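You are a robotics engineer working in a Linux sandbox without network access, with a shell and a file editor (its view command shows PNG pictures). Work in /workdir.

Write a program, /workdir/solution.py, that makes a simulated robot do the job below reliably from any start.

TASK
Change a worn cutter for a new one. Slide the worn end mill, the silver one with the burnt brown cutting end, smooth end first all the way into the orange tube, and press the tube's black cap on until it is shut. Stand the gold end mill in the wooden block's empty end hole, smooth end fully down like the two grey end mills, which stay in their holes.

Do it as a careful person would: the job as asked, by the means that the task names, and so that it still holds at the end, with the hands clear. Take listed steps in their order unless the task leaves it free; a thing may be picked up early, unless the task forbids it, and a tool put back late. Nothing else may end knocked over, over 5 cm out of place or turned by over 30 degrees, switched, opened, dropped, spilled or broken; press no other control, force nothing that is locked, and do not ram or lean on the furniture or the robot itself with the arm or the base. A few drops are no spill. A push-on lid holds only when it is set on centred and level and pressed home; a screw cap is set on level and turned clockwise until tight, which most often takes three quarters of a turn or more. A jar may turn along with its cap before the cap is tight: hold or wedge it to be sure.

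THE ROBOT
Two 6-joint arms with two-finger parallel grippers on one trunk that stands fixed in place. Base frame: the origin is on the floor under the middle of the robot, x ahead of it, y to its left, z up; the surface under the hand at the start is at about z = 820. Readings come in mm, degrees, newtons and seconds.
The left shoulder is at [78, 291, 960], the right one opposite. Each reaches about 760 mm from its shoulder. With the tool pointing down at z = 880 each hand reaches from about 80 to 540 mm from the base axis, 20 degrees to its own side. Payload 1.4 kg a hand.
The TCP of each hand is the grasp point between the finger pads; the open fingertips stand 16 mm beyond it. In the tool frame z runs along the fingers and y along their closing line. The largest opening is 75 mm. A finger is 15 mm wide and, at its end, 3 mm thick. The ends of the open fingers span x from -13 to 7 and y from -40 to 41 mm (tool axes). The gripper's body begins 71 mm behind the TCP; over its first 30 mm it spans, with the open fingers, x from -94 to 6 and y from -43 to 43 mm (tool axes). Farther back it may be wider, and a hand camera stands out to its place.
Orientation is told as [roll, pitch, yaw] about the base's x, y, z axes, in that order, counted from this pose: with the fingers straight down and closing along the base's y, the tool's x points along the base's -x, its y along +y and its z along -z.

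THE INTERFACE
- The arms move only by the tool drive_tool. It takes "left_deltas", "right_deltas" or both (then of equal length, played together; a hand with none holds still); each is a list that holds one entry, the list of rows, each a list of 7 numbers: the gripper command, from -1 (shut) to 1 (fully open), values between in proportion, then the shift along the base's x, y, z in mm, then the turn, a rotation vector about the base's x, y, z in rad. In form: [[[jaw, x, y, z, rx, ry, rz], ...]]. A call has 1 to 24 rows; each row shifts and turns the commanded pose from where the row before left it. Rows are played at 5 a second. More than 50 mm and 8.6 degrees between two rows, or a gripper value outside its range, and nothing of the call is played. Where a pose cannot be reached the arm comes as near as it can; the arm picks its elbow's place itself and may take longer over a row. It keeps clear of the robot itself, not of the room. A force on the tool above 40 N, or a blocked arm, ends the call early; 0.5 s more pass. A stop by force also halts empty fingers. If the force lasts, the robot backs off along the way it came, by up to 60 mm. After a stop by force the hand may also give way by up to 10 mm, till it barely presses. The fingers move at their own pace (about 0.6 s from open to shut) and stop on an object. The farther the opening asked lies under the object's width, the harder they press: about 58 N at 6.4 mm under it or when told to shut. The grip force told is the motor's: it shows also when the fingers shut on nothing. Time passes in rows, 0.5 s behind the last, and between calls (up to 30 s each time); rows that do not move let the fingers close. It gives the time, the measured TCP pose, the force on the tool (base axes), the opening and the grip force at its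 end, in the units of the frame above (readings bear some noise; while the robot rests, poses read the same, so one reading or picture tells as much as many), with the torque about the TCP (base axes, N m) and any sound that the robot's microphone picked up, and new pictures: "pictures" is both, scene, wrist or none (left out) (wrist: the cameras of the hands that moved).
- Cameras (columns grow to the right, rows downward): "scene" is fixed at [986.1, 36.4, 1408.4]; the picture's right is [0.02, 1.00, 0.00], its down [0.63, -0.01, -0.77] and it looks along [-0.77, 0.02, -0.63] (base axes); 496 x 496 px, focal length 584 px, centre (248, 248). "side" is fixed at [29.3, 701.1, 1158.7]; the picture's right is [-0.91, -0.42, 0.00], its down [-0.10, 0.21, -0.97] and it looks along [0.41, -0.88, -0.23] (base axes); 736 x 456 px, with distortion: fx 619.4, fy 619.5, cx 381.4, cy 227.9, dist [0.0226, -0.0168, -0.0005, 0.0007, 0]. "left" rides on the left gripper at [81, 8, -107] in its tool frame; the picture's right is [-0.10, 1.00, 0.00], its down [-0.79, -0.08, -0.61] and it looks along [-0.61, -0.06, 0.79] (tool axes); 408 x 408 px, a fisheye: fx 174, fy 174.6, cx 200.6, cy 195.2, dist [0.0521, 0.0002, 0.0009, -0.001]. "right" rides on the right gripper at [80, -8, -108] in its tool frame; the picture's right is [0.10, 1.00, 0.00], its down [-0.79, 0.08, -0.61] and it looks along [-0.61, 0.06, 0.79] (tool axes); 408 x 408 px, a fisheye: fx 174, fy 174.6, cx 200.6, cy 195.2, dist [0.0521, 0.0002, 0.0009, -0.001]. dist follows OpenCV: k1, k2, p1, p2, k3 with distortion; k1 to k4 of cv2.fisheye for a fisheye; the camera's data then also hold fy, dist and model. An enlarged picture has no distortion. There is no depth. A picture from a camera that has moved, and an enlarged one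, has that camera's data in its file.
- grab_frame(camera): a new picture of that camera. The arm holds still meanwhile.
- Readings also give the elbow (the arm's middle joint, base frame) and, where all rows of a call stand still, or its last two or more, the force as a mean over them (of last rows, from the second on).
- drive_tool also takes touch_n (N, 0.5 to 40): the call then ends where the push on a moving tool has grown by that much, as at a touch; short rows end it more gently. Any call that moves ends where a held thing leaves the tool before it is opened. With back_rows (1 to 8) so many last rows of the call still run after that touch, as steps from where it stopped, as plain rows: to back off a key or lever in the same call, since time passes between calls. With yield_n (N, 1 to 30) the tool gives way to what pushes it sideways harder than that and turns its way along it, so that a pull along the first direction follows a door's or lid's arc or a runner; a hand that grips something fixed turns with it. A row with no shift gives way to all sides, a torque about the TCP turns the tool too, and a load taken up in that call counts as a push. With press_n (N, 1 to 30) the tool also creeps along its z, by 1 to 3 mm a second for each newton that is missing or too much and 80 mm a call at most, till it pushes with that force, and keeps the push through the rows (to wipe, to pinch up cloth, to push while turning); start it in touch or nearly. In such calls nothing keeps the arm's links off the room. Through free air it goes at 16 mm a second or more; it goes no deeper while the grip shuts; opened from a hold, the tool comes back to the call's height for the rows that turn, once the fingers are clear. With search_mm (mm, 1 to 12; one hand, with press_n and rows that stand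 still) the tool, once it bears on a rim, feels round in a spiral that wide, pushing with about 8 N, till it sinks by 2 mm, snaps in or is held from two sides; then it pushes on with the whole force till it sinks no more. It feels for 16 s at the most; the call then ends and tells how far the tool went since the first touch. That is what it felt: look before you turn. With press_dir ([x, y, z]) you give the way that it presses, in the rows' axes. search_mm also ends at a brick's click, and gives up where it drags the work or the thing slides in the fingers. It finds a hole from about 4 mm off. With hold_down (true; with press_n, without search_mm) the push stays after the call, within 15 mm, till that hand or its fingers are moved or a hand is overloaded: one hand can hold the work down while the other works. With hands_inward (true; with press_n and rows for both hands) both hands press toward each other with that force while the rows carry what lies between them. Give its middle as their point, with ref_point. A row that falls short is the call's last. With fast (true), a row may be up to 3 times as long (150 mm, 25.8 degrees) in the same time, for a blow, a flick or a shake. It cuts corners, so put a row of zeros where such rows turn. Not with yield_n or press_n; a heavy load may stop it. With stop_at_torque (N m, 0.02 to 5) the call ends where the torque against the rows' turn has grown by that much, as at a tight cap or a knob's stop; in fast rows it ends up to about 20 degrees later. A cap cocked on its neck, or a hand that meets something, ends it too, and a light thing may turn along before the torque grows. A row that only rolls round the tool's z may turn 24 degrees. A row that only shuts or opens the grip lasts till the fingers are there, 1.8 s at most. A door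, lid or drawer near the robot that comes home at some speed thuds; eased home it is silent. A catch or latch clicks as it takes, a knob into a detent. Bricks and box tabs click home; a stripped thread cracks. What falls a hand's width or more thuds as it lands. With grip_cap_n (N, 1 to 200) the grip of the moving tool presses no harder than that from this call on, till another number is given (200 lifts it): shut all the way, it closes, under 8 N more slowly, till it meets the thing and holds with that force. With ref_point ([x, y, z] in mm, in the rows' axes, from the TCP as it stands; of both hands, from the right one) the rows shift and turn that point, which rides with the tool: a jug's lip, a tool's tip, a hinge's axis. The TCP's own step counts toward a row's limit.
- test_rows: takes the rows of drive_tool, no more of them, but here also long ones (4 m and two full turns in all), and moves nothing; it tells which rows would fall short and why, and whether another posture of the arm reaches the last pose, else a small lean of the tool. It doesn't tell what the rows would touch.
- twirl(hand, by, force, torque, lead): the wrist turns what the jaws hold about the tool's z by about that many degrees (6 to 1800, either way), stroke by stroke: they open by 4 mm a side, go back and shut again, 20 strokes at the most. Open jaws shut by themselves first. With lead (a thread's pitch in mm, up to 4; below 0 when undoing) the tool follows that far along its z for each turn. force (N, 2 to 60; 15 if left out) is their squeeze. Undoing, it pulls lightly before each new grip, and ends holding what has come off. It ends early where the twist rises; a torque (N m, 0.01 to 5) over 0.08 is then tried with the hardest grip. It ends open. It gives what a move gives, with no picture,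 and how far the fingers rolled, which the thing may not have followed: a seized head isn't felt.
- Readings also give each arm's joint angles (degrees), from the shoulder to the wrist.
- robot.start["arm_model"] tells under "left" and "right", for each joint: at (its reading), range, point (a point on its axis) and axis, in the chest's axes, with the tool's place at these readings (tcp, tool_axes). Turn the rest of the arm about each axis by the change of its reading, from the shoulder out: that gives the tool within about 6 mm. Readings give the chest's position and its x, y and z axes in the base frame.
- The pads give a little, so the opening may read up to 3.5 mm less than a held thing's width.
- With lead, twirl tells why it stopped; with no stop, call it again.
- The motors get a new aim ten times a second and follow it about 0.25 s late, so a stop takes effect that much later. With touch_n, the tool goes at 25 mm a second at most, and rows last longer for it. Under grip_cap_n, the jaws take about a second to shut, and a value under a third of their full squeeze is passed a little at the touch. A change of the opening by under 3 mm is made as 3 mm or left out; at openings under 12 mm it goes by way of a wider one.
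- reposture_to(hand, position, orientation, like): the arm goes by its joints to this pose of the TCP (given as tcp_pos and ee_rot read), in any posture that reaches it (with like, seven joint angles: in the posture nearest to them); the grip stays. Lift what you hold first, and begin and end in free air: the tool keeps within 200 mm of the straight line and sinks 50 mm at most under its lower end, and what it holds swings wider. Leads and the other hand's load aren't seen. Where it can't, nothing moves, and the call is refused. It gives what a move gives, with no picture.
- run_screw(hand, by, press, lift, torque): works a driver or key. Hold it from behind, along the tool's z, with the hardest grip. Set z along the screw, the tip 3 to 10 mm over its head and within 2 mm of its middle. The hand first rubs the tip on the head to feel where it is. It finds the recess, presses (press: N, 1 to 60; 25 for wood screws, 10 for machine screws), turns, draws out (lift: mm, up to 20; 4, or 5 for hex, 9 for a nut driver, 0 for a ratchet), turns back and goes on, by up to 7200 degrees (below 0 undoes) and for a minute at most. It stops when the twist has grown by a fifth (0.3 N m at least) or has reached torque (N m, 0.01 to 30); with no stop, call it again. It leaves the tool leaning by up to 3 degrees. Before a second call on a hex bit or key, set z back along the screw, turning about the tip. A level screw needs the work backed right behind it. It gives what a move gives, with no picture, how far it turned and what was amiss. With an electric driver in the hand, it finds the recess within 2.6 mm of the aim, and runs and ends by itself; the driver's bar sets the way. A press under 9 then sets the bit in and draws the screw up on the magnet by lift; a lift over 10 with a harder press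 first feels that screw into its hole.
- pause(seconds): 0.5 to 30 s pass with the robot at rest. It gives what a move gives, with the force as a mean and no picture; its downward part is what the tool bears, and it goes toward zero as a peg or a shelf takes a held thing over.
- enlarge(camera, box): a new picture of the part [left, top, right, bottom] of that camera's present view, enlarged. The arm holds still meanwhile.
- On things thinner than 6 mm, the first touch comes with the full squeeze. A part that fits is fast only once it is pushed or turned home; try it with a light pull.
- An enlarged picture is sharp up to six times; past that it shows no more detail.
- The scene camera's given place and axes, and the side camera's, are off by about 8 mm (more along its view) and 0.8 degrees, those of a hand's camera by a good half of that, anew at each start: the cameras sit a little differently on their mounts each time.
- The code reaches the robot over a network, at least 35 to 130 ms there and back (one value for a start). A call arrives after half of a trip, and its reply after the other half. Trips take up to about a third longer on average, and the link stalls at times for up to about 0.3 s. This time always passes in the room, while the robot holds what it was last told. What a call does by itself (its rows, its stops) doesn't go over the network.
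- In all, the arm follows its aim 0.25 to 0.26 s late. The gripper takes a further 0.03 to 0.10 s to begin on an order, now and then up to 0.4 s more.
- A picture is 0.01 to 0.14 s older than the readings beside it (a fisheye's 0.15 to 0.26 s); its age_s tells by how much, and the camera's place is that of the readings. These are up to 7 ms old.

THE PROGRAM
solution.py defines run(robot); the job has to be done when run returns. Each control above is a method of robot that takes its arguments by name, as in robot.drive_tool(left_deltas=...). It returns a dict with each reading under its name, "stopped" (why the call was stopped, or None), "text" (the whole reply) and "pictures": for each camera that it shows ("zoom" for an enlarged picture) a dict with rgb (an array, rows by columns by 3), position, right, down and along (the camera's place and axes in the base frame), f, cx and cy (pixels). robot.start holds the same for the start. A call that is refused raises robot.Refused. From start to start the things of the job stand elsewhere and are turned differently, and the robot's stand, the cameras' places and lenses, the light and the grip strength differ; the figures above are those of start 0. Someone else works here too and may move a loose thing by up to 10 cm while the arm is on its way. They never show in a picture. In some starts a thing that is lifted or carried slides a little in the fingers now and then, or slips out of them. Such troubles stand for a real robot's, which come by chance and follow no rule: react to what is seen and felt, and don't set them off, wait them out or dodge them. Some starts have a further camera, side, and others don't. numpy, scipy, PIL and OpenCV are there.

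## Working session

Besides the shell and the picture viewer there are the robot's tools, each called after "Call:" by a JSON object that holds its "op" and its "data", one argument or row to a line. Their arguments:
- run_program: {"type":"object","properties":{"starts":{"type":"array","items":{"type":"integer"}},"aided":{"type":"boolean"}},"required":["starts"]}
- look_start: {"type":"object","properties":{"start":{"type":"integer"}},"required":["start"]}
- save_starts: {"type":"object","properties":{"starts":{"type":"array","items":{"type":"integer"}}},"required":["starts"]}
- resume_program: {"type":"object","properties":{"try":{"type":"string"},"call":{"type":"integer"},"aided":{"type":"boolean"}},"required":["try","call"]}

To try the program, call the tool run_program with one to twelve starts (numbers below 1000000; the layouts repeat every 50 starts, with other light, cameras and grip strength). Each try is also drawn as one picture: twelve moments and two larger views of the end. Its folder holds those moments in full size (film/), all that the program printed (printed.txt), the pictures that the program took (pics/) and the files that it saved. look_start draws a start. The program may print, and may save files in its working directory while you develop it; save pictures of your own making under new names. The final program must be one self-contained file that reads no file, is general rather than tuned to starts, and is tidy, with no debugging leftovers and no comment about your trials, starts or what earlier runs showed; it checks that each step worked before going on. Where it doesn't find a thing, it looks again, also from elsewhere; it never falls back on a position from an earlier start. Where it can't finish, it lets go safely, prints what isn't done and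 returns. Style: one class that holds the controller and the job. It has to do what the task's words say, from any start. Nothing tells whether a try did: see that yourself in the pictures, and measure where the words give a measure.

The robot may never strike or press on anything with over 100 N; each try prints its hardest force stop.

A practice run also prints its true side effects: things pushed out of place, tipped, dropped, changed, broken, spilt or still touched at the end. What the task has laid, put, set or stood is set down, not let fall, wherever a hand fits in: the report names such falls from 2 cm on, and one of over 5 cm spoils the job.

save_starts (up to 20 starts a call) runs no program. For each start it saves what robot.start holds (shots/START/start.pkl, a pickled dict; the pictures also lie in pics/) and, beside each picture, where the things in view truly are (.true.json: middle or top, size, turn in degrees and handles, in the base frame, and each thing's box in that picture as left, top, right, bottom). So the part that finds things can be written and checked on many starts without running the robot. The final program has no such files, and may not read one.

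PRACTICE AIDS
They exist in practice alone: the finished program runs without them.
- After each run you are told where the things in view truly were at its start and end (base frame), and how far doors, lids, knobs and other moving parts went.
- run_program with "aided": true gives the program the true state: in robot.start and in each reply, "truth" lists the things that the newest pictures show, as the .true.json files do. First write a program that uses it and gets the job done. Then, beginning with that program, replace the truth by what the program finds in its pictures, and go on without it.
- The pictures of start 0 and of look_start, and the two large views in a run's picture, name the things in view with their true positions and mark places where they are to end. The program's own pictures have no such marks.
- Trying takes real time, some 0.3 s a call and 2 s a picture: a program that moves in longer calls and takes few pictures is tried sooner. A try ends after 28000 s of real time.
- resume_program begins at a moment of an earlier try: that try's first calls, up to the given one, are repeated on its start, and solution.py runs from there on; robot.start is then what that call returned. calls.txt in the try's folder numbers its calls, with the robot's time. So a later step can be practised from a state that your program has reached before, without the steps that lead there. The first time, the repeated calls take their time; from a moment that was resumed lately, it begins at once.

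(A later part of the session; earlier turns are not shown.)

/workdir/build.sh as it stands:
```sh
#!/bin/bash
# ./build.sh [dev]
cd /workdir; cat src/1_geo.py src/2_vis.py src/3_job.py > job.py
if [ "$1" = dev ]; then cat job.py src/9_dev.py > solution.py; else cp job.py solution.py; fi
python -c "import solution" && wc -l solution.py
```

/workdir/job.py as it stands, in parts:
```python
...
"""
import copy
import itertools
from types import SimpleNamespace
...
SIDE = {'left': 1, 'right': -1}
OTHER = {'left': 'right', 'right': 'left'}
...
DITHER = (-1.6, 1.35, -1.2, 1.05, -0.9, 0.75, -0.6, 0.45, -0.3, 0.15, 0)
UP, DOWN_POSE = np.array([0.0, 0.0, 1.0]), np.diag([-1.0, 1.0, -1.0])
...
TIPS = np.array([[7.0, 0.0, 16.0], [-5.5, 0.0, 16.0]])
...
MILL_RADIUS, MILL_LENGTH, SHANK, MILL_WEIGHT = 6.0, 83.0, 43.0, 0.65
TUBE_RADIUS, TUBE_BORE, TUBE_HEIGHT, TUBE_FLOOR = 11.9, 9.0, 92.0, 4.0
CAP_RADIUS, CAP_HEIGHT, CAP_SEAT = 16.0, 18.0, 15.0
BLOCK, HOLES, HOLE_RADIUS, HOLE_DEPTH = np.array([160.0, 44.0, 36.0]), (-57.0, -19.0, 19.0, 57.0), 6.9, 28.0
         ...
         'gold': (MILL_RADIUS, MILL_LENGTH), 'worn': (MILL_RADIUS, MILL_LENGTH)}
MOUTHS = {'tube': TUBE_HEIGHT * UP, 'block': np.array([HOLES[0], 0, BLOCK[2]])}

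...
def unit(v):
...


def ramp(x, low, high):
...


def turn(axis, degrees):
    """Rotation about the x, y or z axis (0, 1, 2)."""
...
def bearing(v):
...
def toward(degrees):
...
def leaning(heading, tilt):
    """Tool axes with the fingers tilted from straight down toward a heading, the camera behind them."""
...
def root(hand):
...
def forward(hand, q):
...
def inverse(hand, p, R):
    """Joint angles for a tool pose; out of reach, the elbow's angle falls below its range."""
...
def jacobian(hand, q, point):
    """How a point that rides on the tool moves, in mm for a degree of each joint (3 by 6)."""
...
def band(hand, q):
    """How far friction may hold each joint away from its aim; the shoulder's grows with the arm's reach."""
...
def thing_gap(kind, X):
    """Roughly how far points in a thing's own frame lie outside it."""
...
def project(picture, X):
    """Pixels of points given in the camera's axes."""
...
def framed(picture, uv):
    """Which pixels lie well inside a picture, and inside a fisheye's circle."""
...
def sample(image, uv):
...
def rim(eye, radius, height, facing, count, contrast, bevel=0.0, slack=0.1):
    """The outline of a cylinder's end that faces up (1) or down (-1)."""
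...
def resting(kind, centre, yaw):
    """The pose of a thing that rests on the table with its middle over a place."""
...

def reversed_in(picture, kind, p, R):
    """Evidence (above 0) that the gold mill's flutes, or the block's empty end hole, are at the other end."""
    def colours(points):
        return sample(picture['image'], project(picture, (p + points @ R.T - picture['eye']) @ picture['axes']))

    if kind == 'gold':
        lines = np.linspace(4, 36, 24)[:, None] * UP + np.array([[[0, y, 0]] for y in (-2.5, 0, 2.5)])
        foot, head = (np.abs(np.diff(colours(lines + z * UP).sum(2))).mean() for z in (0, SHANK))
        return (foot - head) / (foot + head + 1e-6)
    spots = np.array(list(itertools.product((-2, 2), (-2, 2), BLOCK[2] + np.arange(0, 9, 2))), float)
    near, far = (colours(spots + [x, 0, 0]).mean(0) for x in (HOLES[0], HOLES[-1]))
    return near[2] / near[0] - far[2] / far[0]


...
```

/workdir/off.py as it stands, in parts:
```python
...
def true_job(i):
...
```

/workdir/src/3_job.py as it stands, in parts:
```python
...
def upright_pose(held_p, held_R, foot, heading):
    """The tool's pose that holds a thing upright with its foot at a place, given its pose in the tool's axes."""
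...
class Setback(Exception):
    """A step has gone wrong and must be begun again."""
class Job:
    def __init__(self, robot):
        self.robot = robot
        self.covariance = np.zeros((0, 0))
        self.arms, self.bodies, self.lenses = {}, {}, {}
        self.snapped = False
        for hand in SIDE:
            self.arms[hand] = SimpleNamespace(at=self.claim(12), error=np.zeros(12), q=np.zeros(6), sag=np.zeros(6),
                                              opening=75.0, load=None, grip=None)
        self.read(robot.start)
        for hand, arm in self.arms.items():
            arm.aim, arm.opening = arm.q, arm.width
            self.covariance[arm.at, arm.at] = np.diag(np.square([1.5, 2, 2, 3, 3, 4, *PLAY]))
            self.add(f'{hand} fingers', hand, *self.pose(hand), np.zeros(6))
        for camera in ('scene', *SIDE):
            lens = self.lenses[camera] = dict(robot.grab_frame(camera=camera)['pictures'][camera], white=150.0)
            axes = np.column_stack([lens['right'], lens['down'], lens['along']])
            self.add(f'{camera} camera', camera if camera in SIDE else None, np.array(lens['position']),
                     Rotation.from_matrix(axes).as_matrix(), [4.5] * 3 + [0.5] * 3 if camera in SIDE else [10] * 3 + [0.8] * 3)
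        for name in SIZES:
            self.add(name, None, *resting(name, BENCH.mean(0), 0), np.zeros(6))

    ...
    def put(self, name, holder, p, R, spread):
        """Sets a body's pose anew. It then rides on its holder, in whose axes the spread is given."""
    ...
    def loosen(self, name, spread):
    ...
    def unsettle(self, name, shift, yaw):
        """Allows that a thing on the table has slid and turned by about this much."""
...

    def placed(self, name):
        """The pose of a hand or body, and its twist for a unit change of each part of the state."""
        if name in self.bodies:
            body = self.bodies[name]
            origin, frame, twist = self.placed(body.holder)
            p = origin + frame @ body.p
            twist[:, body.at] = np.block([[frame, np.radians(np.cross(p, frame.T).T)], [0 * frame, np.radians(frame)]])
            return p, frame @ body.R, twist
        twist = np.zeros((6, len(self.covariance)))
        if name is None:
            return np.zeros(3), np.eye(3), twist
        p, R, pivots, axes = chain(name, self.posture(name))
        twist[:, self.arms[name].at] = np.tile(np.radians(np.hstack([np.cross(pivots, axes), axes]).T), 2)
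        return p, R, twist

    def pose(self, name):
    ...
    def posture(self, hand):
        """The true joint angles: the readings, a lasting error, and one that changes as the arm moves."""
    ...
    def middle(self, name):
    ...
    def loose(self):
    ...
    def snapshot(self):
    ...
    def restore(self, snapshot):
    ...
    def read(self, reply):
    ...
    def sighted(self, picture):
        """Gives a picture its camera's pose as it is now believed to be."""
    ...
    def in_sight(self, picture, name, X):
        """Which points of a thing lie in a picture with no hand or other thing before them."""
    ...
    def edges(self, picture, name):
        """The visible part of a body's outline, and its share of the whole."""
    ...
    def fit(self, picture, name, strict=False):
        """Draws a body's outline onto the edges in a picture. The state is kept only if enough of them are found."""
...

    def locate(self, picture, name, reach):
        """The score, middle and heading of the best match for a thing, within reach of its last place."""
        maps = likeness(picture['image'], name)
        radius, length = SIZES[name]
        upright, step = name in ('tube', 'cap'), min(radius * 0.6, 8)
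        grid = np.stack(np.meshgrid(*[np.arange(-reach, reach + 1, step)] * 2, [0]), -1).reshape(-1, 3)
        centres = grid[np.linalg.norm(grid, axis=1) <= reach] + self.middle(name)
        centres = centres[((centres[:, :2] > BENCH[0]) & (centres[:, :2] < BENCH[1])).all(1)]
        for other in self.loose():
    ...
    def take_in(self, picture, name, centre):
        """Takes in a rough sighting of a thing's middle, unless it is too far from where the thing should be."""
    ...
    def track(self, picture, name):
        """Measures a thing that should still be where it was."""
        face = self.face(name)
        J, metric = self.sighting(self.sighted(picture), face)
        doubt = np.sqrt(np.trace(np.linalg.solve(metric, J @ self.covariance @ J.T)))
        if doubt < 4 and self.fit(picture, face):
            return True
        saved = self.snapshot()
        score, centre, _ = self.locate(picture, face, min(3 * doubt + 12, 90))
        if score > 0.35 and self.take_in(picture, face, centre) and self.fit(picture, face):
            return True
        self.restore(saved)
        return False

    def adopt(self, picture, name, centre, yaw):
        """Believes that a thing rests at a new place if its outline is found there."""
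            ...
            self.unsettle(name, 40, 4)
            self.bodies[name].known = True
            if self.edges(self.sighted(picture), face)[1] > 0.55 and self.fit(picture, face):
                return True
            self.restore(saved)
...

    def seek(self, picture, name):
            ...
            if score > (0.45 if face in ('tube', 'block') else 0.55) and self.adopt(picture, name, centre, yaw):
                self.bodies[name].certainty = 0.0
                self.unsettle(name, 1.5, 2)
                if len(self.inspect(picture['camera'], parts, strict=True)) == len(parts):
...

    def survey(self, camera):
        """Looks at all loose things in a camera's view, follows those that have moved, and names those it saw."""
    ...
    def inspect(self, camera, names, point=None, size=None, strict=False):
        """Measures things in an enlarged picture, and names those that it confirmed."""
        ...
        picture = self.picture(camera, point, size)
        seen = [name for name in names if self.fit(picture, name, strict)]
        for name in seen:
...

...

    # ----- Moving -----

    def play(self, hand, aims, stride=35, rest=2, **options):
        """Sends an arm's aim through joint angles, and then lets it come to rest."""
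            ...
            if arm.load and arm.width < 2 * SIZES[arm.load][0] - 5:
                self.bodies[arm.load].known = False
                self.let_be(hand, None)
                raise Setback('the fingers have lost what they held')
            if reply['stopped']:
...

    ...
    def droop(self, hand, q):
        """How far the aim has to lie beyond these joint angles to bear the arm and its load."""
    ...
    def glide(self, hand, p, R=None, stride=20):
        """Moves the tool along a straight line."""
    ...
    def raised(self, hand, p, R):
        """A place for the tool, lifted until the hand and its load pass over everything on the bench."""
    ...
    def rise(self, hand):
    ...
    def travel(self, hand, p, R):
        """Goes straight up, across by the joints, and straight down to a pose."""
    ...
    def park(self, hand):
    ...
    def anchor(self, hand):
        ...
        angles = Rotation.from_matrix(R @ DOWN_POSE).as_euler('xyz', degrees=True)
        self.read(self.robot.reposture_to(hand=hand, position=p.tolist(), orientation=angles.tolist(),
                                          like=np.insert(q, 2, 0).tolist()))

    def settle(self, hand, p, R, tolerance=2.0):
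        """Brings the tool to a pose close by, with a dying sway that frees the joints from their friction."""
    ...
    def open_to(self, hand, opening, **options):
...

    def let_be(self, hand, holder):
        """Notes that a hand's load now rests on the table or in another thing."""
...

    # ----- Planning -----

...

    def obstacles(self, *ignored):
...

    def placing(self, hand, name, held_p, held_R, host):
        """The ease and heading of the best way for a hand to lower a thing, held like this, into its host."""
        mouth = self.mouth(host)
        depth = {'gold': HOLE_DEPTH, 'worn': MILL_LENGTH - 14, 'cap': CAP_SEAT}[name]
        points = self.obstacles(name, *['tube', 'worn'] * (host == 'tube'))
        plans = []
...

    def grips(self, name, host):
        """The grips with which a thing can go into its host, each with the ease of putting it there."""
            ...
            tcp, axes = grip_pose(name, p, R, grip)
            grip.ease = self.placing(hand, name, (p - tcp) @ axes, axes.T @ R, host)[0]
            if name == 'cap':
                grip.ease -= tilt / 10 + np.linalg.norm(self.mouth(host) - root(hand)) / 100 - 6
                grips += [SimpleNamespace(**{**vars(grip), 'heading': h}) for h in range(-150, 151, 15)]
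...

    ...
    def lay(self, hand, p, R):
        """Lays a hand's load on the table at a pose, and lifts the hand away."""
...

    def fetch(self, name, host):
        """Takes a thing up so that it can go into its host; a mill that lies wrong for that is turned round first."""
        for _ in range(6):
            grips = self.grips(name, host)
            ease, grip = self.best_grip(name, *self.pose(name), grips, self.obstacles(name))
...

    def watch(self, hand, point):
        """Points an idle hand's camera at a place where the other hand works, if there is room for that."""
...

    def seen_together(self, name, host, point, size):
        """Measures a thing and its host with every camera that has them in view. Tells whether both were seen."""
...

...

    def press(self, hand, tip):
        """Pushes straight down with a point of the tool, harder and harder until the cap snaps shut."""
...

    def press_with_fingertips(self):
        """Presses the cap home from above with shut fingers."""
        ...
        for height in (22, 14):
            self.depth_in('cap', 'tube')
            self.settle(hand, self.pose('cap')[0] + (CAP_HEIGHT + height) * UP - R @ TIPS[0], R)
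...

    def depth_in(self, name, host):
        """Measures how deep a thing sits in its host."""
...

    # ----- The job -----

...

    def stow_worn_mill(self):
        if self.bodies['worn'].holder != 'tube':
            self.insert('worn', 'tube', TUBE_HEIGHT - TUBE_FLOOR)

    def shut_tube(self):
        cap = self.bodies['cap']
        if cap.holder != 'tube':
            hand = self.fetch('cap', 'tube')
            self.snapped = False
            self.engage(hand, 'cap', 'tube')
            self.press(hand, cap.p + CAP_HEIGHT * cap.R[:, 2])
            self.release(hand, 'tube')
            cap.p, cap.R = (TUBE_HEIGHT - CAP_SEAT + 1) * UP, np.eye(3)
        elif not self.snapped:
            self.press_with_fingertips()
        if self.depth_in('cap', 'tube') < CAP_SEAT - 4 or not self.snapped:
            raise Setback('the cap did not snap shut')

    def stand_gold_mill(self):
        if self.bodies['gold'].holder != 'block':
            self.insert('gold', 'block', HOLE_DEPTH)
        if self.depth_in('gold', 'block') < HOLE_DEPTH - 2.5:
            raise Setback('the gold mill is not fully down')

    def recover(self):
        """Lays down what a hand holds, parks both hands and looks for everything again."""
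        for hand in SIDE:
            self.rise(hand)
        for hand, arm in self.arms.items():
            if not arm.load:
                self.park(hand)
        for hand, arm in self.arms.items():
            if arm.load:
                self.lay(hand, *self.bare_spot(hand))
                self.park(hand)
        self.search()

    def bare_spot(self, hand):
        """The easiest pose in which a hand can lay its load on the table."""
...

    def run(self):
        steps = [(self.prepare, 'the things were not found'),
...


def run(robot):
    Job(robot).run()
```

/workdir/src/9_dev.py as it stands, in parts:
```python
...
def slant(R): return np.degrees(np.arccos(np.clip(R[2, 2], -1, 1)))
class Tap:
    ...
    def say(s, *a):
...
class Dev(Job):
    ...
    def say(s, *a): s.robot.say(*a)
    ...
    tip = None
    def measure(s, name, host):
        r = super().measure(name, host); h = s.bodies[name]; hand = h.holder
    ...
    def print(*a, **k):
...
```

```bash
cd /workdir; cp -r src old/src_v2; python - <<'E'
import re
def sub(s,a,b,n=1):
    assert s.count(a)>=1,a
    if n==1: assert s.count(a)==1,(a,s.count(a))
    return s.replace(a,b)
g=open('src/1_geo.py').read()
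g=sub(g,"import copy\n","import contextlib\nimport copy\n")
g=sub(g,"""MOUTHS = {'tube'""","""HOSTS = {'worn': 'tube', 'cap': 'tube', 'gold': 'block'}
DEPTHS = {'worn': TUBE_HEIGHT - TUBE_FLOOR, 'cap': CAP_SEAT, 'gold': HOLE_DEPTH}
MOUTHS = {'tube'""")
open('src/1_geo.py','w').write(g)

v=open('src/2_vis.py').read()
v=v[:v.index("def reversed_in")]+'''def colours(picture, X):
    return sample(picture['image'], project(picture, (X - picture['eye']) @ picture['axes']))


def flutes_evidence(picture, p, R):
    """Evidence (-1 to 1) that a lying mill's flutes are at the end where they are believed to be."""
    lines = p + (np.linspace(4, 36, 24)[:, None] * UP + [[[0, y, 0]] for y in (-2.5, 0, 2.5)]) @ R.T
    foot, head = (np.abs(np.diff(colours(picture, lines + z * R[:, 2]).sum(2))).mean() for z in (0, SHANK))
    return (head - foot) / (head + foot + 1e-6) * ramp(picture['f'] / np.linalg.norm(p - picture['eye']), 1.2, 2)


def dark_post(picture, column):
    """How clearly (0 to 1) something dark and slim stands along a column of points."""
    side = unit(np.cross(UP, column[0] - picture['eye']))
    red = colours(picture, column[:, None] + np.outer((-11, -3, 0, 3, 11), side))[..., 0]
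    beside = red[:, [0, 4]].min(1)
    return ramp((beside - red[:, 1:4].mean(1)) / (beside + 0.15), 0, 0.4).mean()
'''
open('src/2_vis.py','w').write(v)

s=open('src/3_job.py').read()
s=sub(s,'''    def placed(self, name):''','''    def turn_round(self, name):
        """Swaps the ends of a thing that lies on the table."""
        body = self.bodies[name]
        shift = 2 * (self.middle(name) - body.p) * [1, 1, 0]
        body.p, body.R = body.p + shift, turn(2, 180) @ body.R
        change = np.eye(len(self.covariance))
        change[body.at, body.at][:3, 3:] = np.radians(np.cross(np.eye(3), shift).T)
        self.covariance = change @ self.covariance @ change.T

    def seat(self, name):
        """Believes that a thing sits fully down in its host."""
        host = HOSTS[name]
        self.put(name, host, self.mouth(host) - DEPTHS[name] * UP, self.pose(host)[1], [1, 1, 2, 1, 1, 0])
        self.bodies[name].known = True

    def ground(self, name, known):
        """Believes that a thing rests on the table under its last place; if that is not known, it must be sought."""
        self.put(name, None, *resting(name, self.middle(name), self.heading(name)), [0, 0, 0.1, 0, 0, 0])
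        self.unsettle(name, 5, 4)
        self.bodies[name].known = known

    def placed(self, name):''')
s=sub(s,'''    def locate(self, picture, name, reach):''','''    def holes_evidence(self, picture):
        """Evidence (-1 to 1) that the grey mills stand in the holes of the block where they are believed to be."""
        p, R = self.pose('block')
        evidence = 0.0
        for pair in ((HOLES[3], HOLES[0]), (HOLES[1], HOLES[2])):
            filled, empty = (p + x * R[:, 0] + np.outer(BLOCK[2] + np.arange(10, 50, 4), UP) for x in pair)
            visible = self.in_sight(picture, 'block', filled) & self.in_sight(picture, 'block', empty)
            if visible.sum() >= 4:
                evidence += (dark_post(picture, filled[visible]) - dark_post(picture, empty[visible])) / 2
        return evidence

    def recognise(self, picture, name, strict=False):
        """Fits a thing to a picture; the block and the gold mill are first turned round if the evidence says so."""
        thing, saved = self.bodies[name], self.snapshot()
        if name in ('gold', 'block') and thing.holder is None:
            if not self.fit(picture, name):
                return False
            certainty = thing.certainty
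            if name == 'block':
                certainty += self.holes_evidence(picture)
            elif self.edges(picture, name)[1] > 0.7:
                certainty += flutes_evidence(picture, *self.pose(name))
            self.restore(saved)
            if certainty < 0:
                self.turn_round(name)
            thing.certainty = min(abs(certainty), 2)
        return self.fit(picture, name, strict)

    def locate(self, picture, name, reach):''')
s=sub(s,"if doubt < 4 and self.fit(picture, face):","if doubt < 4 and self.recognise(picture, face):")
s=sub(s,"self.take_in(picture, face, centre) and self.fit(picture, face):","self.take_in(picture, face, centre) and self.recognise(picture, face):")
s=sub(s,"""            self.bodies[name].known = True
            if self.edges(self.sighted(picture), face)[1] > 0.55 and self.fit(picture, face):""","""            self.bodies[name].known, self.bodies[name].certainty = True, 0.0
            if self.edges(self.sighted(picture), face)[1] > 0.55 and self.recognise(picture, face):""")
s=sub(s,"""                self.bodies[name].certainty = 0.0
                self.unsettle(name, 1.5, 2)""","""                self.unsettle(name, 1.5, 2)""")
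a=s.index("        seen = [name for name in names if self.fit(picture, name, strict)]"); b=s.index("    # ----- Moving -----")
s=s[:a]+'''        return [name for name in names if self.recognise(picture, name, strict)]

    def in_view(self, camera, point):
        eye, axes = self.pose(f'{camera} camera')
        return framed(self.lenses[camera], project(self.lenses[camera], (point - eye) @ axes))

    def tube_filled(self, camera):
        """Whether the worn mill's dark tips show in the tube's mouth, where an empty tube shows only its wall."""
        picture = self.picture(camera, self.mouth('tube') - 25 * UP, 55)
        if not self.fit(picture, 'tube'):
            return False
        spots = self.mouth('tube') + [r * toward(a) for r in (1.5, 3, 4.5, 6, 7) for a in range(0, 360, 15)]
        darkest, wall = np.percentile(colours(picture, spots)[:, 0], (4, 80))
        return self.in_sight(picture, 'tube', spots).all() and darkest < 0.3 * wall

    def found_in_host(self, camera, name):
        """Looks whether a thing sits in its host, and believes so if it does."""
        host, saved = HOSTS[name], self.snapshot()
        if not self.bodies[host].known or not self.in_view(camera, self.mouth(host)):
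            return False
        self.unsettle(host, 2, 0.5)
        self.seat(name)
        if name == 'worn':
            found = self.tube_filled(camera)
        else:
            found = len(self.inspect(camera, [host, name], self.middle(name) - 25 * UP, 75, strict=True)) == 2
        if not found:
            self.restore(saved)
        return found

    def look_round(self, camera):
        """A survey that also looks for lost things in their hosts."""
        for name in HOSTS:
            if not self.bodies[name].known:
                self.found_in_host(camera, name)
        return self.survey(camera)

    def search(self):
        """Looks for all loose things: with the scene camera, then with the hands' cameras from more and more places."""
        seen = self.look_round('scene')
        for heading, out in ((35, 330), (55, 380), (15, 380), (40, 240), (30, 480)):
            for hand, s in SIDE.items():
                if set(seen) >= set(self.loose()):
                    return
                self.travel(hand, root(hand) + out * toward(-s * heading) + 70 * UP, leaning(-s * heading, 35))
                seen += self.look_round(hand)
                self.park(hand)
        missing = [name for name in self.loose() if name not in seen]
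        if missing:
            raise Setback(f"not found on the bench: {', '.join(missing)}")

'''+s[b:]
s=sub(s,'''                self.bodies[arm.load].known = False
                self.let_be(hand, None)
                raise Setback('the fingers have lost what they held')''','''                name, arm.load = arm.load, None
                self.ground(name, known=False)
                raise Setback(f'the fingers have lost the {name}')''')
s=sub(s,'''        self.read(self.robot.reposture_to(hand=hand, position=p.tolist(), orientation=angles.tolist(),
                                          like=np.insert(q, 2, 0).tolist()))''','''        with contextlib.suppress(self.robot.Refused):
            self.read(self.robot.reposture_to(hand=hand, position=p.tolist(), orientation=angles.tolist(),
                                              like=np.insert(q, 2, 0).tolist()))''')
a=s.index("    def let_be(self"); b=s.index("    # ----- Planning -----")
s=s[:a]+s[b:]
s=sub(s,"""        self.let_be(hand, None)
        for opening""","""        name, arm.load = arm.load, None
        self.ground(name, known=True)
        for opening""")
# host parameter goes
s=sub(s,'''    def placing(self, hand, name, held_p, held_R, host):
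        """The ease and heading of the best way for a hand to lower a thing, held like this, into its host."""
        mouth = self.mouth(host)
        depth = {'gold': HOLE_DEPTH, 'worn': MILL_LENGTH - 14, 'cap': CAP_SEAT}[name]
        points = self.obstacles(name, *['tube', 'worn'] * (host == 'tube'))''','''    def placing(self, hand, name, held_p, held_R):
        """The ease and heading of the best way for a hand to lower a thing, held like this, into its host."""
        mouth, depth = self.mouth(HOSTS[name]), min(DEPTHS[name], MILL_LENGTH - 14)
        points = self.obstacles(name) if name == 'gold' else self.obstacles(name, 'tube', 'worn')''')
s=sub(s,"def grips(self, name, host):","def grips(self, name):")
s=sub(s,"axes.T @ R, host)[0]","axes.T @ R)[0]")
s=sub(s,"np.linalg.norm(self.mouth(host) - root(hand)) / 100","np.linalg.norm(self.mouth('tube') - root(hand)) / 100")
s=sub(s,"def fetch(self, name, host):","def fetch(self, name):")
s=sub(s,"grips = self.grips(name, host)","grips = self.grips(name)")
a=s.index("    def seen_together(self"); 
s=s[:a]+'''    def seen_together(self, name, point, size):
        """Measures a thing and its host with every camera that has them in view. Tells whether both were seen."""
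        pair = [HOSTS[name], name]
        cameras = [camera for camera in (*SIDE, 'scene') if self.in_view(camera, point)]
        return set(pair) <= {seen for camera in cameras for seen in self.inspect(camera, pair, point, size)}

    def measure(self, name):
        """Measures a held thing against its host."""
        self.loosen(name, [0.4, 0.05, 0.4, 0.1, 0.5, 0.1])
        self.unsettle(HOSTS[name], 0.3, 0.1)
        return self.seen_together(name, self.mouth(HOSTS[name]) + (5 if name == 'gold' else -5) * UP, 52)

    def measure_grip(self, hand, name):
        """Measures how a thing sits in the fingers, where it may have slid."""
        for spread in ([0.5, 0.05, 0.5, 0.1, 1, 0.1], [5, 0, 5, 0, 8, 0]):
            self.loosen(name, spread)
            if self.inspect(hand, [name], self.middle(name), 55):
                return
        raise Setback(f'the {name} has shifted in the fingers')

    def sunk(self, name):
        """How far a thing's foot is below its host's mouth."""
        return self.mouth(HOSTS[name])[2] - self.pose(name)[0][2]

    def hover_pose(self, hand, name, heading, height):
        """The pose from which the shoulder alone lowers a held thing by a height, upright, onto its host's mouth."""
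        held, mouth = self.bodies[name], self.mouth(HOSTS[name])
        q = inverse(hand, *upright_pose(held.p, held.R, mouth, heading))
        q[1] += height / jacobian(hand, q, mouth)[2, 1]
        return forward(hand, q)

    def landing(self, hand, name):
        """Where the shoulder alone would set a held thing's foot down, from the mouth, and how the joints move that."""
        foot = self.pose(name)[0]
        J = jacobian(hand, self.posture(hand), foot)
        along_fall = np.column_stack([np.eye(2), -J[:2, 1] / J[2, 1]])
        return along_fall @ (foot - self.mouth(HOSTS[name])), along_fall @ J

    def trim(self, hand, name, goal, tolerance):
        """Brings the landing place to a goal with the wrist alone, whose friction lets it make the finest steps."""
        arm, wrist = self.arms[hand], [3, 4, 5]
        for _ in range(14):
            place, J = self.landing(hand, name)
            if np.linalg.norm(goal - place) < tolerance:
                break
            change = np.zeros(6)
            change[wrist] = np.linalg.pinv(J[:, wrist]) @ (goal - place)
            aim = arm.aim + 0.7 * change
            sway = band(hand, aim) * np.isin(np.arange(6), wrist)
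            self.play(hand, [aim + k * sway for k in DITHER])

    def dip(self, hand, name, depth):
        """Lowers a held thing with the shoulder alone. Tells whether it went in rather than bearing on the rim."""
        arm, start = self.arms[hand], self.sunk(name)
        rate = -jacobian(hand, self.posture(hand), self.pose(name)[0])[2, 1]
        aim, slipping = arm.aim.copy(), (arm.q + self.droop(hand, arm.q) + band(hand, arm.q))[1]
        aim[1] = max(aim[1], slipping)
        for _ in range(24):
            due = start + rate * (aim[1] - slipping)
            if self.sunk(name) > depth or due > max(self.sunk(name), 0) + 6:
                break
            aim[1] += 2 / rate
            self.play(hand, [aim], rest=1)
        return self.sunk(name) > 3

    def approach(self, hand, name):
        """Brings a held thing over its host, with the other hand looking on. Gives the hand's heading."""
        held, host = self.bodies[name], HOSTS[name]
        self.rise(hand)
        self.measure_grip(hand, name)
        for _ in range(3):
            mouth = self.mouth(host)
            ease, heading = self.placing(hand, name, held.p, held.R)
            if ease < 0:
                raise Setback(f'the {name} cannot be brought to the {host}')
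            self.park(OTHER[hand])
            p, R = upright_pose(held.p, held.R, mouth + 30 * UP, heading)
            self.travel(hand, self.raised(hand, p, R), R)
            self.watch(OTHER[hand], mouth)
            if host not in self.survey('scene') + self.survey(OTHER[hand]) + self.survey(hand):
                break
            if host == 'block' and self.bodies[host].certainty < 0.4:
                raise Setback('it is not clear which end hole is empty')
            self.measure_grip(hand, name)
            shift = np.linalg.norm(self.mouth(host) - mouth)
            if shift < 15 and self.placing(hand, name, held.p, held.R)[0] > ease - 3:
                p, R = self.hover_pose(hand, name, heading, 22)
                self.glide(hand, p, R)
                self.settle(hand, p, R, 3)
                if self.measure(name):
                    return heading
                self.rise(hand)
        raise Setback(f'the {host} is not where it was')

    def align(self, hand, name, goal):
        """Measures and trims until a held thing would land at a goal. Gives False if it or its host is not seen."""
        tolerance = 1.0 if name == 'worn' else 0.3
        for _ in range(3):
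            if not self.measure(name):
                return False
            if np.linalg.norm(self.landing(hand, name)[0] - goal) < 1.4 * tolerance:
                break
            self.trim(hand, name, goal, tolerance)
        return True

    def engage(self, hand, name):
        """Starts a held thing into its host's mouth; where it meets the rim, it is lifted, measured and tried again."""
        goals = [np.zeros(2)] * 3 + [0.8 * toward(angle)[:2] for angle in range(0, 360, 72)]
        for _ in range(3):
            heading = self.approach(hand, name)
            while goals:
                self.settle(hand, *self.hover_pose(hand, name, heading, 10))
                if not self.align(hand, name, goals[0]):
                    break
                if self.dip(hand, name, CAP_SEAT - 4.5 if name == 'cap' else 5):
                    return
                self.glide(hand, *self.hover_pose(hand, name, heading, 14), 4)
                goals.pop(0)
            if not goals:
                break
        raise Setback(f'the {name} does not go into the {HOSTS[name]}')

    def release(self, hand):
        """Lets go of a thing in its host, and lifts the hand away."""
        arm = self.arms[hand]
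        name, width, arm.load = arm.load, arm.width, None
        self.seat(name)
        for more in (5, 10, 18):
            self.open_to(hand, width + more, grip_cap_n=200)
        p, R = self.pose(hand)
        self.glide(hand, p + 25 * UP, R, 5)
        self.rise(hand)

    def insert(self, name):
        """Fetches a mill, lowers it smooth end first into its host as far as the fingers can go, and lets it go."""
        hand, held, host = self.fetch(name), self.bodies[name], HOSTS[name]
        self.engage(hand, name)
        heading = bearing(self.pose(hand)[1][:, 1]) - 90
        for _ in range(3):
            p, R = self.pose(hand)
            room = p[2] + (TIPS @ R[2]).min() - self.mouth(host)[2] - 2.5
            depth = min(DEPTHS[name], self.sunk(name) + room)
            if self.sunk(name) > depth - 1.5:
                break
            self.glide(hand, *upright_pose(held.p, held.R, self.mouth(host) - depth * UP, heading), 4)
        if self.sunk(name) < 0.6 * DEPTHS[name]:
            raise Setback(f'the {name} sticks in the {host}')
        self.release(hand)

'''+s[s.index("    def press(self, hand, tip)"):]
s=s.replace("self.depth_in('cap', 'tube')","self.depth('cap')")
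a=s.index("    def depth_in(self"); b=s.index("    # ----- The job -----")
s=s[:a]+'''    def depth(self, name):
        """Measures how deep the cap or the gold mill sits in its host."""
        host = HOSTS[name]
        self.unsettle(host, 2, 0.5)
        self.loosen(name, [0.3, 0.3, 1, 0.7, 0.7, 0])
        if not self.seen_together(name, self.mouth(host) + (15 if host == 'block' else -35) * UP, 72):
            self.ground(name, known=False)
            raise Setback(f'the {name} is not seen in the {host}')
        return self.sunk(name)

'''+s[b:]
a=s.index("    def stow_worn_mill(self"); b=s.index("    def bare_spot(self")
s=s[:a]+'''    def stow_worn_mill(self):
        if self.bodies['worn'].holder == 'tube':
            return
        self.insert('worn')
        if not any(self.found_in_host(camera, 'worn') for camera in ('scene', *SIDE)):
            self.ground('worn', known=False)
            raise Setback('the worn mill is not seen in the tube')

    def shut_tube(self):
        cap = self.bodies['cap']
        if cap.holder != 'tube':
            hand = self.fetch('cap')
            self.snapped = False
            self.engage(hand, 'cap')
            self.press(hand, cap.p + CAP_HEIGHT * cap.R[:, 2])
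            self.release(hand)
        elif not self.snapped:
            self.press_with_fingertips()
        if self.depth('cap') < CAP_SEAT - 4 or not self.snapped:
            raise Setback('the cap did not snap shut')

    def stand_gold_mill(self):
        if self.bodies['gold'].holder != 'block':
            self.insert('gold')
        if self.depth('gold') < HOLE_DEPTH - 2.5:
            raise Setback('the gold mill is not fully down')

    def clear_hands(self):
        """Lays down what a hand holds, and parks both hands."""
        for hand in SIDE:
            self.rise(hand)
        for hand in sorted(SIDE, key=lambda hand: bool(self.arms[hand].load)):
            if self.arms[hand].load:
                self.survey('scene')
                self.lay(hand, *self.bare_spot(hand))
            self.park(hand)

'''+s[b:]
a=s.index("    def run(self):"); b=s.index("def run(robot):")
s=s[:a]+'''    def persist(self, step, look=True):
        """Does a step; after a setback the hands are cleared, the things sought anew, and the step begun again."""
        for attempt in range(4):
            try:
                if attempt and look:
                    self.clear_hands()
                    self.search()
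                step()
                return True
            except (Setback, self.robot.Refused) as setback:
                print(f'Setback: {setback}.')
        return False

    def run(self):
        steps = [(self.prepare, 'finding the things'),
                 (self.stow_worn_mill, 'stowing the worn end mill in the tube'),
                 (self.shut_tube, 'shutting the tube'),
                 (self.stand_gold_mill, 'standing the gold end mill in the block')]
        while steps and self.persist(steps[0][0]):
            steps.pop(0)
        undone = [words for _, words in steps]
        if not self.persist(self.clear_hands, look=False):
            undone.append('clearing the hands')
        if not undone and not self.persist(self.search):
            undone.append('confirming that the shut tube and the block still stand')
        print(f"Not done: {'; '.join(undone)}." if undone else 'Done.')


'''+s[b:]
open('src/3_job.py','w').write(s)

d=open('src/9_dev.py').read()
a=d.index("    def measure(s, name, host)"); b=d.index("def run(robot)")
d=d[:a]+'''    def measure(s, name):
        r = super().measure(name); h = s.bodies[name]; hand = h.holder
        s.say(' MEASURE landing', s.landing(hand, name)[0].round(2).tolist(), 'h', round(-s.sunk(name), 1), 'slant', round(slant(s.pose(name)[1]), 1), 'held', h.p, h.R[:, 2].round(3).tolist(), r); return r
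    def trim(s, hand, name, goal, tol):
        n = s.robot.n; super().trim(hand, name, goal, tol); s.say(' trim', s.robot.n - n, s.landing(hand, name)[0].round(2).tolist())
    def dip(s, hand, name, depth):
        r = super().dip(hand, name, depth); s.say('DIP', name, r, s.pose(name)[0] - s.mouth(HOSTS[name])); return r
    def depth(s, name):
        r = super().depth(name); s.say('DEPTH', name, round(r, 2), s.bodies[name].p, round(slant(s.pose(name)[1]), 1)); return r
    def turn_round(s, name): s.say(' TURN', name); super().turn_round(name)
    def tube_filled(s, camera):
        pics = []; old = s.picture
        s.picture = lambda *a: pics.append(old(*a)) or pics[-1]
        try: r = super().tube_filled(camera)
        finally: del s.picture
        spots = s.mouth('tube') + [q * toward(a) for q in (1.5, 3, 4.5, 6, 7) for a in range(0, 360, 15)]
        a, b = np.percentile(colours(pics[0], spots)[:, 0], (4, 80)); s.say('FILLED', camera, r, round(a / b, 2), s.in_sight(pics[0], 'tube', spots).mean()); return r
    def clear_hands(s):
        s.say('CLEAR'); super().clear_hands()
'''+d[b:]
open('src/9_dev.py','w').write(d)
E
./build.sh dev; grep -n "host" src/3_job.py | sed -n 1,12p; python -m pyflakes job.py 2>&1 | head
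```

```text
1571 solution.py
83:        """Believes that a thing sits fully down in its host."""
84:        host = HOSTS[name]
85:        self.put(name, host, self.mouth(host) - DEPTHS[name] * UP, self.pose(host)[1], [1, 1, 2, 1, 1, 0])
124:    def mouth(self, host):
125:        p, R = self.pose(host)
126:        return p + R @ MOUTHS[host]
432:    def found_in_host(self, camera, name):
433:        """Looks whether a thing sits in its host, and believes so if it does."""
434:        host, saved = HOSTS[name], self.snapshot()
435:        if not self.bodies[host].known or not self.in_view(camera, self.mouth(host)):
437:        self.unsettle(host, 2, 0.5)
442:            found = len(self.inspect(camera, [host, name], self.middle(name) - 25 * UP, 75, strict=True)) == 2
python3.13: No module named pyflakes
```

```bash
cd /workdir; python - <<'E'
s=open('src/3_job.py').read()
a="""        self.insert('worn')
        if not any(self.found_in_host(camera, 'worn') for camera in ('scene', *SIDE)):
"""
b="""        self.insert('worn')
        self.clear_hands()
        if not self.found_in_host('scene', 'worn'):
"""
assert a in s; s=s.replace(a,b)
a="""        for hand in SIDE:
            self.rise(hand)
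        for hand in sorted("""
b="""        for hand, arm in self.arms.items():
            if not arm.load and not arm.opening:
                self.open_to(hand, 48, grip_cap_n=200)
            self.rise(hand)
        for hand in sorted("""
assert a in s; s=s.replace(a,b)
open('src/3_job.py','w').write(s)
E
./build.sh dev; cat > tr.sh <<'E'
#!/bin/bash
# tr.sh run-glob : short account of each try
for d in runs/$1*; do echo "== $d $(tail -1 $d/trace.txt | cut -d' ' -f1-2)"; grep -E "${2:-PICK|LAY|DIP|DEPTH|heard|PRINT|short|FILLED|adopt.*True}" $d/trace.txt | sed -E "s/\{'hand': '(.)[a-z]*', 'along': ([0-9]+), 'heading': (-?[0-9]+), 'tilt': (-?[0-9]+), 'opening': [0-9]+, 'ease': np.float64\((-?[0-9]+\.[0-9])[0-9]*\)\}/\1 \2 \3 \4 e\5/; s/ +/ /g; s/ [0-9]+s\]/]/" | grep -v "560. 0." | cut -c1-130 | head -${3:-45} | tr '\n' ';'; echo; done
E
chmod +x tr.sh
```

```text
1574 solution.py
```

Call:
{"op": "run_program", "data": {
  "starts": [9,20],
  "aided": true
}}

```text
start 9: the program ran to its end; ended at 484 s after 275 calls; force stops 0; side effects: none; picture: runs/024_start9/film.png
truly, at the start (base frame, mm): worn 12 mm end mill middle [394.0, 50.0, 826.0], turned -90.0 degrees; tube top [549.0, 25.0, 824.0], turned 135.0 degrees; end mill tube middle [549.0, 25.0, 866.0], turned 135.0 degrees; 12 mm end mill middle [508.0, 100.0, 826.0], turned -90.0 degrees; fourth block hole top [670.0, 13.0, 828.0], turned -90.0 degrees; tube cap middle [410.0, -40.0, 829.0], turned -90.0 degrees; tool holder middle [412.0, 453.0, 1087.0], turned -90.0 degrees; tool holder middle [499.0, 461.0, 1082.0], turned -90.0 degrees; 12 mm end mill middle [670.0, 127.0, 869.0], turned -90.0 degrees
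truly, at the end (base frame, mm): worn 12 mm end mill middle [547.0, 26.0, 865.0], turned 76.0 degrees; tube top [547.0, 26.0, 824.0], turned 135.0 degrees; end mill tube middle [547.0, 26.0, 866.0], turned 135.0 degrees; 12 mm end mill middle [670.0, 14.0, 869.0], turned 153.0 degrees; fourth block hole top [670.0, 13.0, 828.0], turned -90.0 degrees; tool holder middle [412.0, 453.0, 1087.0], turned -90.0 degrees; tool holder middle [499.0, 461.0, 1082.0], turned -90.0 degrees
truly, parts that move: bench scale tare button slides from 0 (shut) to 2 (open) mm: -0 at the start, -0 to -0 on the way, -0 at the end; main switch turns from 0 (shut) to 90 (open) degrees: 90 at the start, 90 to 90 on the way, 90 at the end; clamp switch turns from 0 (shut) to 90 (open) degrees: 0 at the start, 0 to 0 on the way, 0 at the end
Done.

start 20: the program ran to its end; ended at 523 s after 298 calls; force stops 0; side effects: none; picture: runs/024_start20/film.png
truly, at the start (base frame, mm): worn 12 mm end mill middle [394.0, 100.0, 826.0], turned -90.0 degrees; tube top [400.0, 63.0, 824.0], turned -32.0 degrees; end mill tube middle [400.0, 63.0, 866.0], turned -32.0 degrees; 12 mm end mill middle [509.0, 150.0, 826.0], turned -90.0 degrees; fourth block hole top [670.0, 63.0, 828.0], turned -90.0 degrees; tube cap middle [410.0, 10.0, 829.0], turned -90.0 degrees; tool holder middle [412.0, 503.0, 1087.0], turned -90.0 degrees; tool holder middle [499.0, 511.0, 1082.0], turned -90.0 degrees; 12 mm end mill middle [670.0, 177.0, 869.0], turned -90.0 degrees; 12 mm end mill middle [670.0, 101.0, 869.0], turned -50.0 degrees; collet nut middle [670.0, 320.0, 927.0], turned -90.0 degrees; end mill block middle [670.0, 120.0, 838.0], turned -90.0 degrees; collet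 chuck middle [670.0, 320.0, 882.0], turned -90.0 degrees
truly, at the end (base frame, mm): worn 12 mm end mill middle [399.0, 60.0, 865.0], turned 150.0 degrees; tube top [399.0, 62.0, 824.0], turned -32.0 degrees; end mill tube middle [399.0, 62.0, 866.0], turned -32.0 degrees; 12 mm end mill middle [671.0, 63.0, 869.0], turned 24.0 degrees; fourth block hole top [670.0, 63.0, 828.0], turned -90.0 degrees; tube cap middle [399.0, 62.0, 906.0], turned -118.0 degrees; tool holder middle [604.0, 517.0, 1090.0], turned -90.0 degrees
truly, parts that move: bench scale tare button slides from 0 (shut) to 2 (open) mm: -0 at the start, -0 to -0 on the way, -0 at the end
Setback: there is no room to lay it down.
Done.
```

```bash
cd /workdir; ./tr.sh 024; grep -n -B12 -A12 "no room" runs/024_start20/trace.txt | cut -c1-200
```

```text
== runs/024_start20 [298 523s]
[35] PICK worn l 72 180 34 e0.3;[45] LAY [373. 67.6 826. ] 60;[50] PRINT Setback: there is no room to lay it down.;[51] LAY [ 380.8 -195.9 826. ] 120;[68] PICK worn {'hand': 'right', 'along': 80.0, 'heading': 0, 'tilt': -20, 'opening': 28, 'ease': 15.25};[109] DIP worn True [-0.5 -0.2 -5.8];[122] FILLED scene True 0.1 1.0;[122] PICK cap r 0 75 36 e12.6;[172] DIP cap True [ -1.2 -1.7 -13.3];[179] ['heard: snap'];[188] DEPTH cap 14.72 [ 0.1 0.1 77.3] 0.5;[188] PICK gold {'hand': 'left', 'along': 42, 'heading': 180, 'tilt': 22, 'opening': 26, 'ease': 15.25};[200] adopt scene gold True [509. 158.4 825.9] -> [551.7 90.2 825.9] 188;[201] PICK gold l 12 180 34 e5.4;[211] LAY [552.4 95.9 826. ] 90;[224] adopt left block True [671.3 131.2 838. ] -> [672.3 106. 838. ] 93;[225] PICK gold {'hand': 'left', 'along': 75.0, 'heading': 0, 'tilt': -20, 'opening': 28, 'ease': np.float64(8.467803813860714)};[279] DIP gold True [-1.1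 0.6 -7. ];[288] DEPTH gold 27.52 [-57.1 -0.9 8.5] 0.5;[298] PRINT Done.;
== runs/024_start9 [275 484s]
[35] PICK worn {'hand': 'left', 'along': 42, 'heading': 180, 'tilt': 22, 'opening': 26, 'ease': 15.25};[45] LAY [391.2 7.3 826. ] 75;[59] PICK worn {'hand': 'left', 'along': 80.0, 'heading': 0, 'tilt': -30, 'opening': 28, 'ease': 15.25};[99] DIP worn True [-1.2 -0.1 -5.8];[111] FILLED scene True 0.14 1.0;[111] PICK cap l 0 -45 36 e11.5;[177] DIP cap True [ -1.3 0.6 -11.8];[183] ['heard: snap'];[192] DEPTH cap 14.44 [ 0.2 0.1 77.6] 0.5;[192] PICK gold l 42 180 34 e14.3;[204] LAY [469.1 87. 826. ] 165;[217] PICK gold {'hand': 'right', 'along': 75.0, 'heading': 0, 'tilt': -20, 'opening': 28, 'ease': np.float64(12.436658653398677)};[260] DIP gold True [-1.3 0.7 -9.2];[269] DEPTH gold 27.33 [-56.9 0.2 8.7] 0.5;[275] PRINT Done.;
27-[38 68s]  survey left cap[ 0.2  3.  -0. ] tube[-0.4  3.3  0.1] block[1.  6.9 0. ] gold[-0.4  5.2 -0. ] worn[-0.4  3.9 -0. ]
28-[39 72s]   glide left [363.1 103.5 867.2] err [-0.9 -0.3 -1. ]
29-[40 75s]   settle 1 err [ 0.1 -0.8 -0.1] sag [0.0, 0.0, 0.0, 0.0, 0.0, 0.0]
30-[41 75s]  inspect left worn[-0.4  3.8 -0. ]
31-[42 78s]   glide left [363.1 103.2 838.7] err [0.1 0.2 0.5]
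32-[43 78s]  inspect left worn[-0.4  3.9 -0. ]
33-[45 82s]   glide left [363.2 103.9 854. ] err [-0.7  0.5 -2.4]
34-[45 82s]  picked True 10.8
35-[45 82s] LAY [373.   67.6 826. ] 60
36-[46 84s]   glide left [362.5 104.4 969.2] err [-0.3  0.3 -1.7]
37-[49 93s]  survey scene cap[ 0.3  3.  -0. ] tube[-0.5  3.3  0.1] block[1.  6.8 0. ] gold[-0.3  5.  -0. ]
38-[50 93s]  survey left cap[-0.2  3.3 -0. ] tube[-1.1  3.5  0.1]
39:[50 93s] PRINT Setback: there is no room to lay it down.
40-[50 93s] CLEAR
41-[51 93s]  survey scene cap[-0.2  3.3 -0. ] tube[-1.2  3.5  0.1] block[0.4 7.  0. ] gold[-0.7  5.1 -0. ]
42-[51 93s] LAY [ 380.8 -195.9  826. ] 120
43-[54 102s]  survey scene cap[-0.1  3.3 -0. ] tube[-1.3  3.5  0.1] block[0.5 7.  0. ] gold[-0.7  5.  -0. ]
44-[55 102s]  survey left 
45-[56 104s]   glide left [ 344.8 -133.6  857.2] err [-1.9  0.  -5.4]
46-[58 111s]   settle 2 err [-0.5  1.4 -1.6] sag [-0.05, -0.24, -0.05, 0.05, 0.01, 0.08]
47-[59 113s]   glide left [ 344.8 -133.6  838.7] err [ 0.7 -0.7  4.2]
48-[60 114s]   glide left [ 344.8 -133.6  836.7] err [ 1.1 -1.3  6.2]
49-[63 119s]   glide left [ 344.8 -133.6  862.2] err [ 0.6 -0.5  1.4]
50-[64 121s]   glide left [ 345.4 -134.1  967.1] err [ 0.6  1.4 -2. ]
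51-[68 129s]  survey scene cap[410.2  12.5 829. ] tube[-1.   2.7  0.1] block[670.7 126.3 838. ] gold[-0.4  4.3 -0. ] worn[1.6 0.5 0. ]
```

```bash
cd /workdir; export OMP_NUM_THREADS=1; cat t_plan.py; python - <<'E'
from off import *
for i in range(30):
    j=true_job(i); t=j.middle('tube'); 
    print(i,t[:2],j.middle('cap')[:2]-[360,10],{n:round(float(np.hypot(*(j.middle(n)-t)[:2])) if n=='cap' else float(np.hypot(max(abs(j.middle(n)[0]-t[0])-41.5,0),j.middle(n)[1]-t[1]))) for n in('worn','cap','gold')}, round(float(thing_gap('block',(t*[1,1,0]+830*UP-j.pose('block')[0])@j.pose('block')[1]))))
E
```

```text
from off import *
for i in range(30):
    j=true_job(i); t0=time.time(); out=[]
    for name,host in(('worn','tube'),('cap','tube'),('gold','block')):
        G=j.grips(name,host); e,g=j.best_grip(name,*j.pose(name),G,j.obstacles(name))
        if name in MILLS and e<6:
            e2,g2,pose=j.turning(name,G); e3,g3=j.best_grip(name,*pose,G,j.obstacles(name))
            out.append(f"{name} {e2:.0f} A:{g2.hand[0]} {g2.along} {g2.heading} {g2.tilt} -> {(pose[0]+41.5*pose[1][:,2]-j.middle(name))[:2].round()} {bearing(pose[1][:,2]):.0f} B:{g3.hand[0]} {g3.tilt} {g3.ease:.0f}")
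        else: out.append(f"{name} {e:.0f} {g.hand[0]} h{g.heading} t{g.tilt} {g.ease:.0f}")
        if name!='gold': j.put(name,'tube',j.pose('tube')[0]+(4 if name=='worn' else 77)*UP,np.eye(3),np.zeros(6))
    print(i,' | '.join(out),round(time.time()-t0))
0 [487.  61.] [0. 0.] {'worn': 109, 'cap': 137, 'gold': 89} 111
1 [481. -77.] [   0. -100.] {'worn': 123, 'cap': 122, 'gold': 127} 117
2 [499. -51.] [100.   0.] {'worn': 152, 'cap': 72, 'gold': 202} 199
3 [ 398. -117.] [0. 0.] {'worn': 217, 'cap': 133, 'gold': 268} 200
4 [ 472. -153.] [100. -50.] {'worn': 203, 'cap': 114, 'gold': 257} 226
5 [ 450. -104.] [100. -50.] {'worn': 154, 'cap': 65, 'gold': 215} 248
6 [520. -34.] [100. -50.] {'worn': 91, 'cap': 60, 'gold': 134} 178
7 [501.   8.] [ 50. -50.] {'worn': 78, 'cap': 103, 'gold': 92} 147
8 [409. -94.] [ 50. -50.] {'worn': 144, 'cap': 54, 'gold': 203} 239
9 [549.  25.] [ 50. -50.] {'worn': 116, 'cap': 153, 'gold': 75} 99
10 [403. -98.] [ 50. -50.] {'worn': 148, 'cap': 58, 'gold': 208} 245
11 [ 461. -131.] [ 100. -100.] {'worn': 131, 'cap': 41, 'gold': 190} 237
12 [ 468. -163.] [100. -50.] {'worn': 213, 'cap': 123, 'gold': 268} 230
13 [419.   8.] [ 50. -50.] {'worn': 42, 'cap': 49, 'gold': 104} 229
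14 [477. -17.] [   0. -100.] {'worn': 94, 'cap': 138, 'gold': 67} 121
15 [430.   3.] [0. 0.] {'worn': 107, 'cap': 70, 'gold': 147} 168
16 [ 427. -185.] [  0. -50.] {'worn': 239, 'cap': 160, 'gold': 285} 175
17 [467.  48.] [  0. -50.] {'worn': 82, 'cap': 139, 'gold': 52} 131
18 [499. -24.] [ 50. -50.] {'worn': 98, 'cap': 90, 'gold': 124} 149
19 [ 458. -174.] [  50. -100.] {'worn': 176, 'cap': 97, 'gold': 224} 190
20 [400.  63.] [50.  0.] {'worn': 37, 'cap': 54, 'gold': 110} 248
21 [434. -65.] [100.   0.] {'worn': 165, 'cap': 79, 'gold': 231} 264
22 [545.  29.] [100. -50.] {'worn': 63, 'cap': 109, 'gold': 71} 153
23 [402.  10.] [ 50. -50.] {'worn': 40, 'cap': 51, 'gold': 111} 246
24 [480. -97.] [ 50. -50.] {'worn': 154, 'cap': 90, 'gold': 197} 168
25 [380.  66.] [50.  0.] {'worn': 34, 'cap': 64, 'gold': 121} 268
26 [564. -56.] [100. -50.] {'worn': 132, 'cap': 105, 'gold': 156} 134
27 [ 416. -130.] [  0. -50.] {'worn': 183, 'cap': 106, 'gold': 230} 182
28 [ 442. -104.] [  0. -50.] {'worn': 164, 'cap': 104, 'gold': 204} 156
29 [471. -21.] [  0. -50.] {'worn': 111, 'cap': 113, 'gold': 121} 127
```

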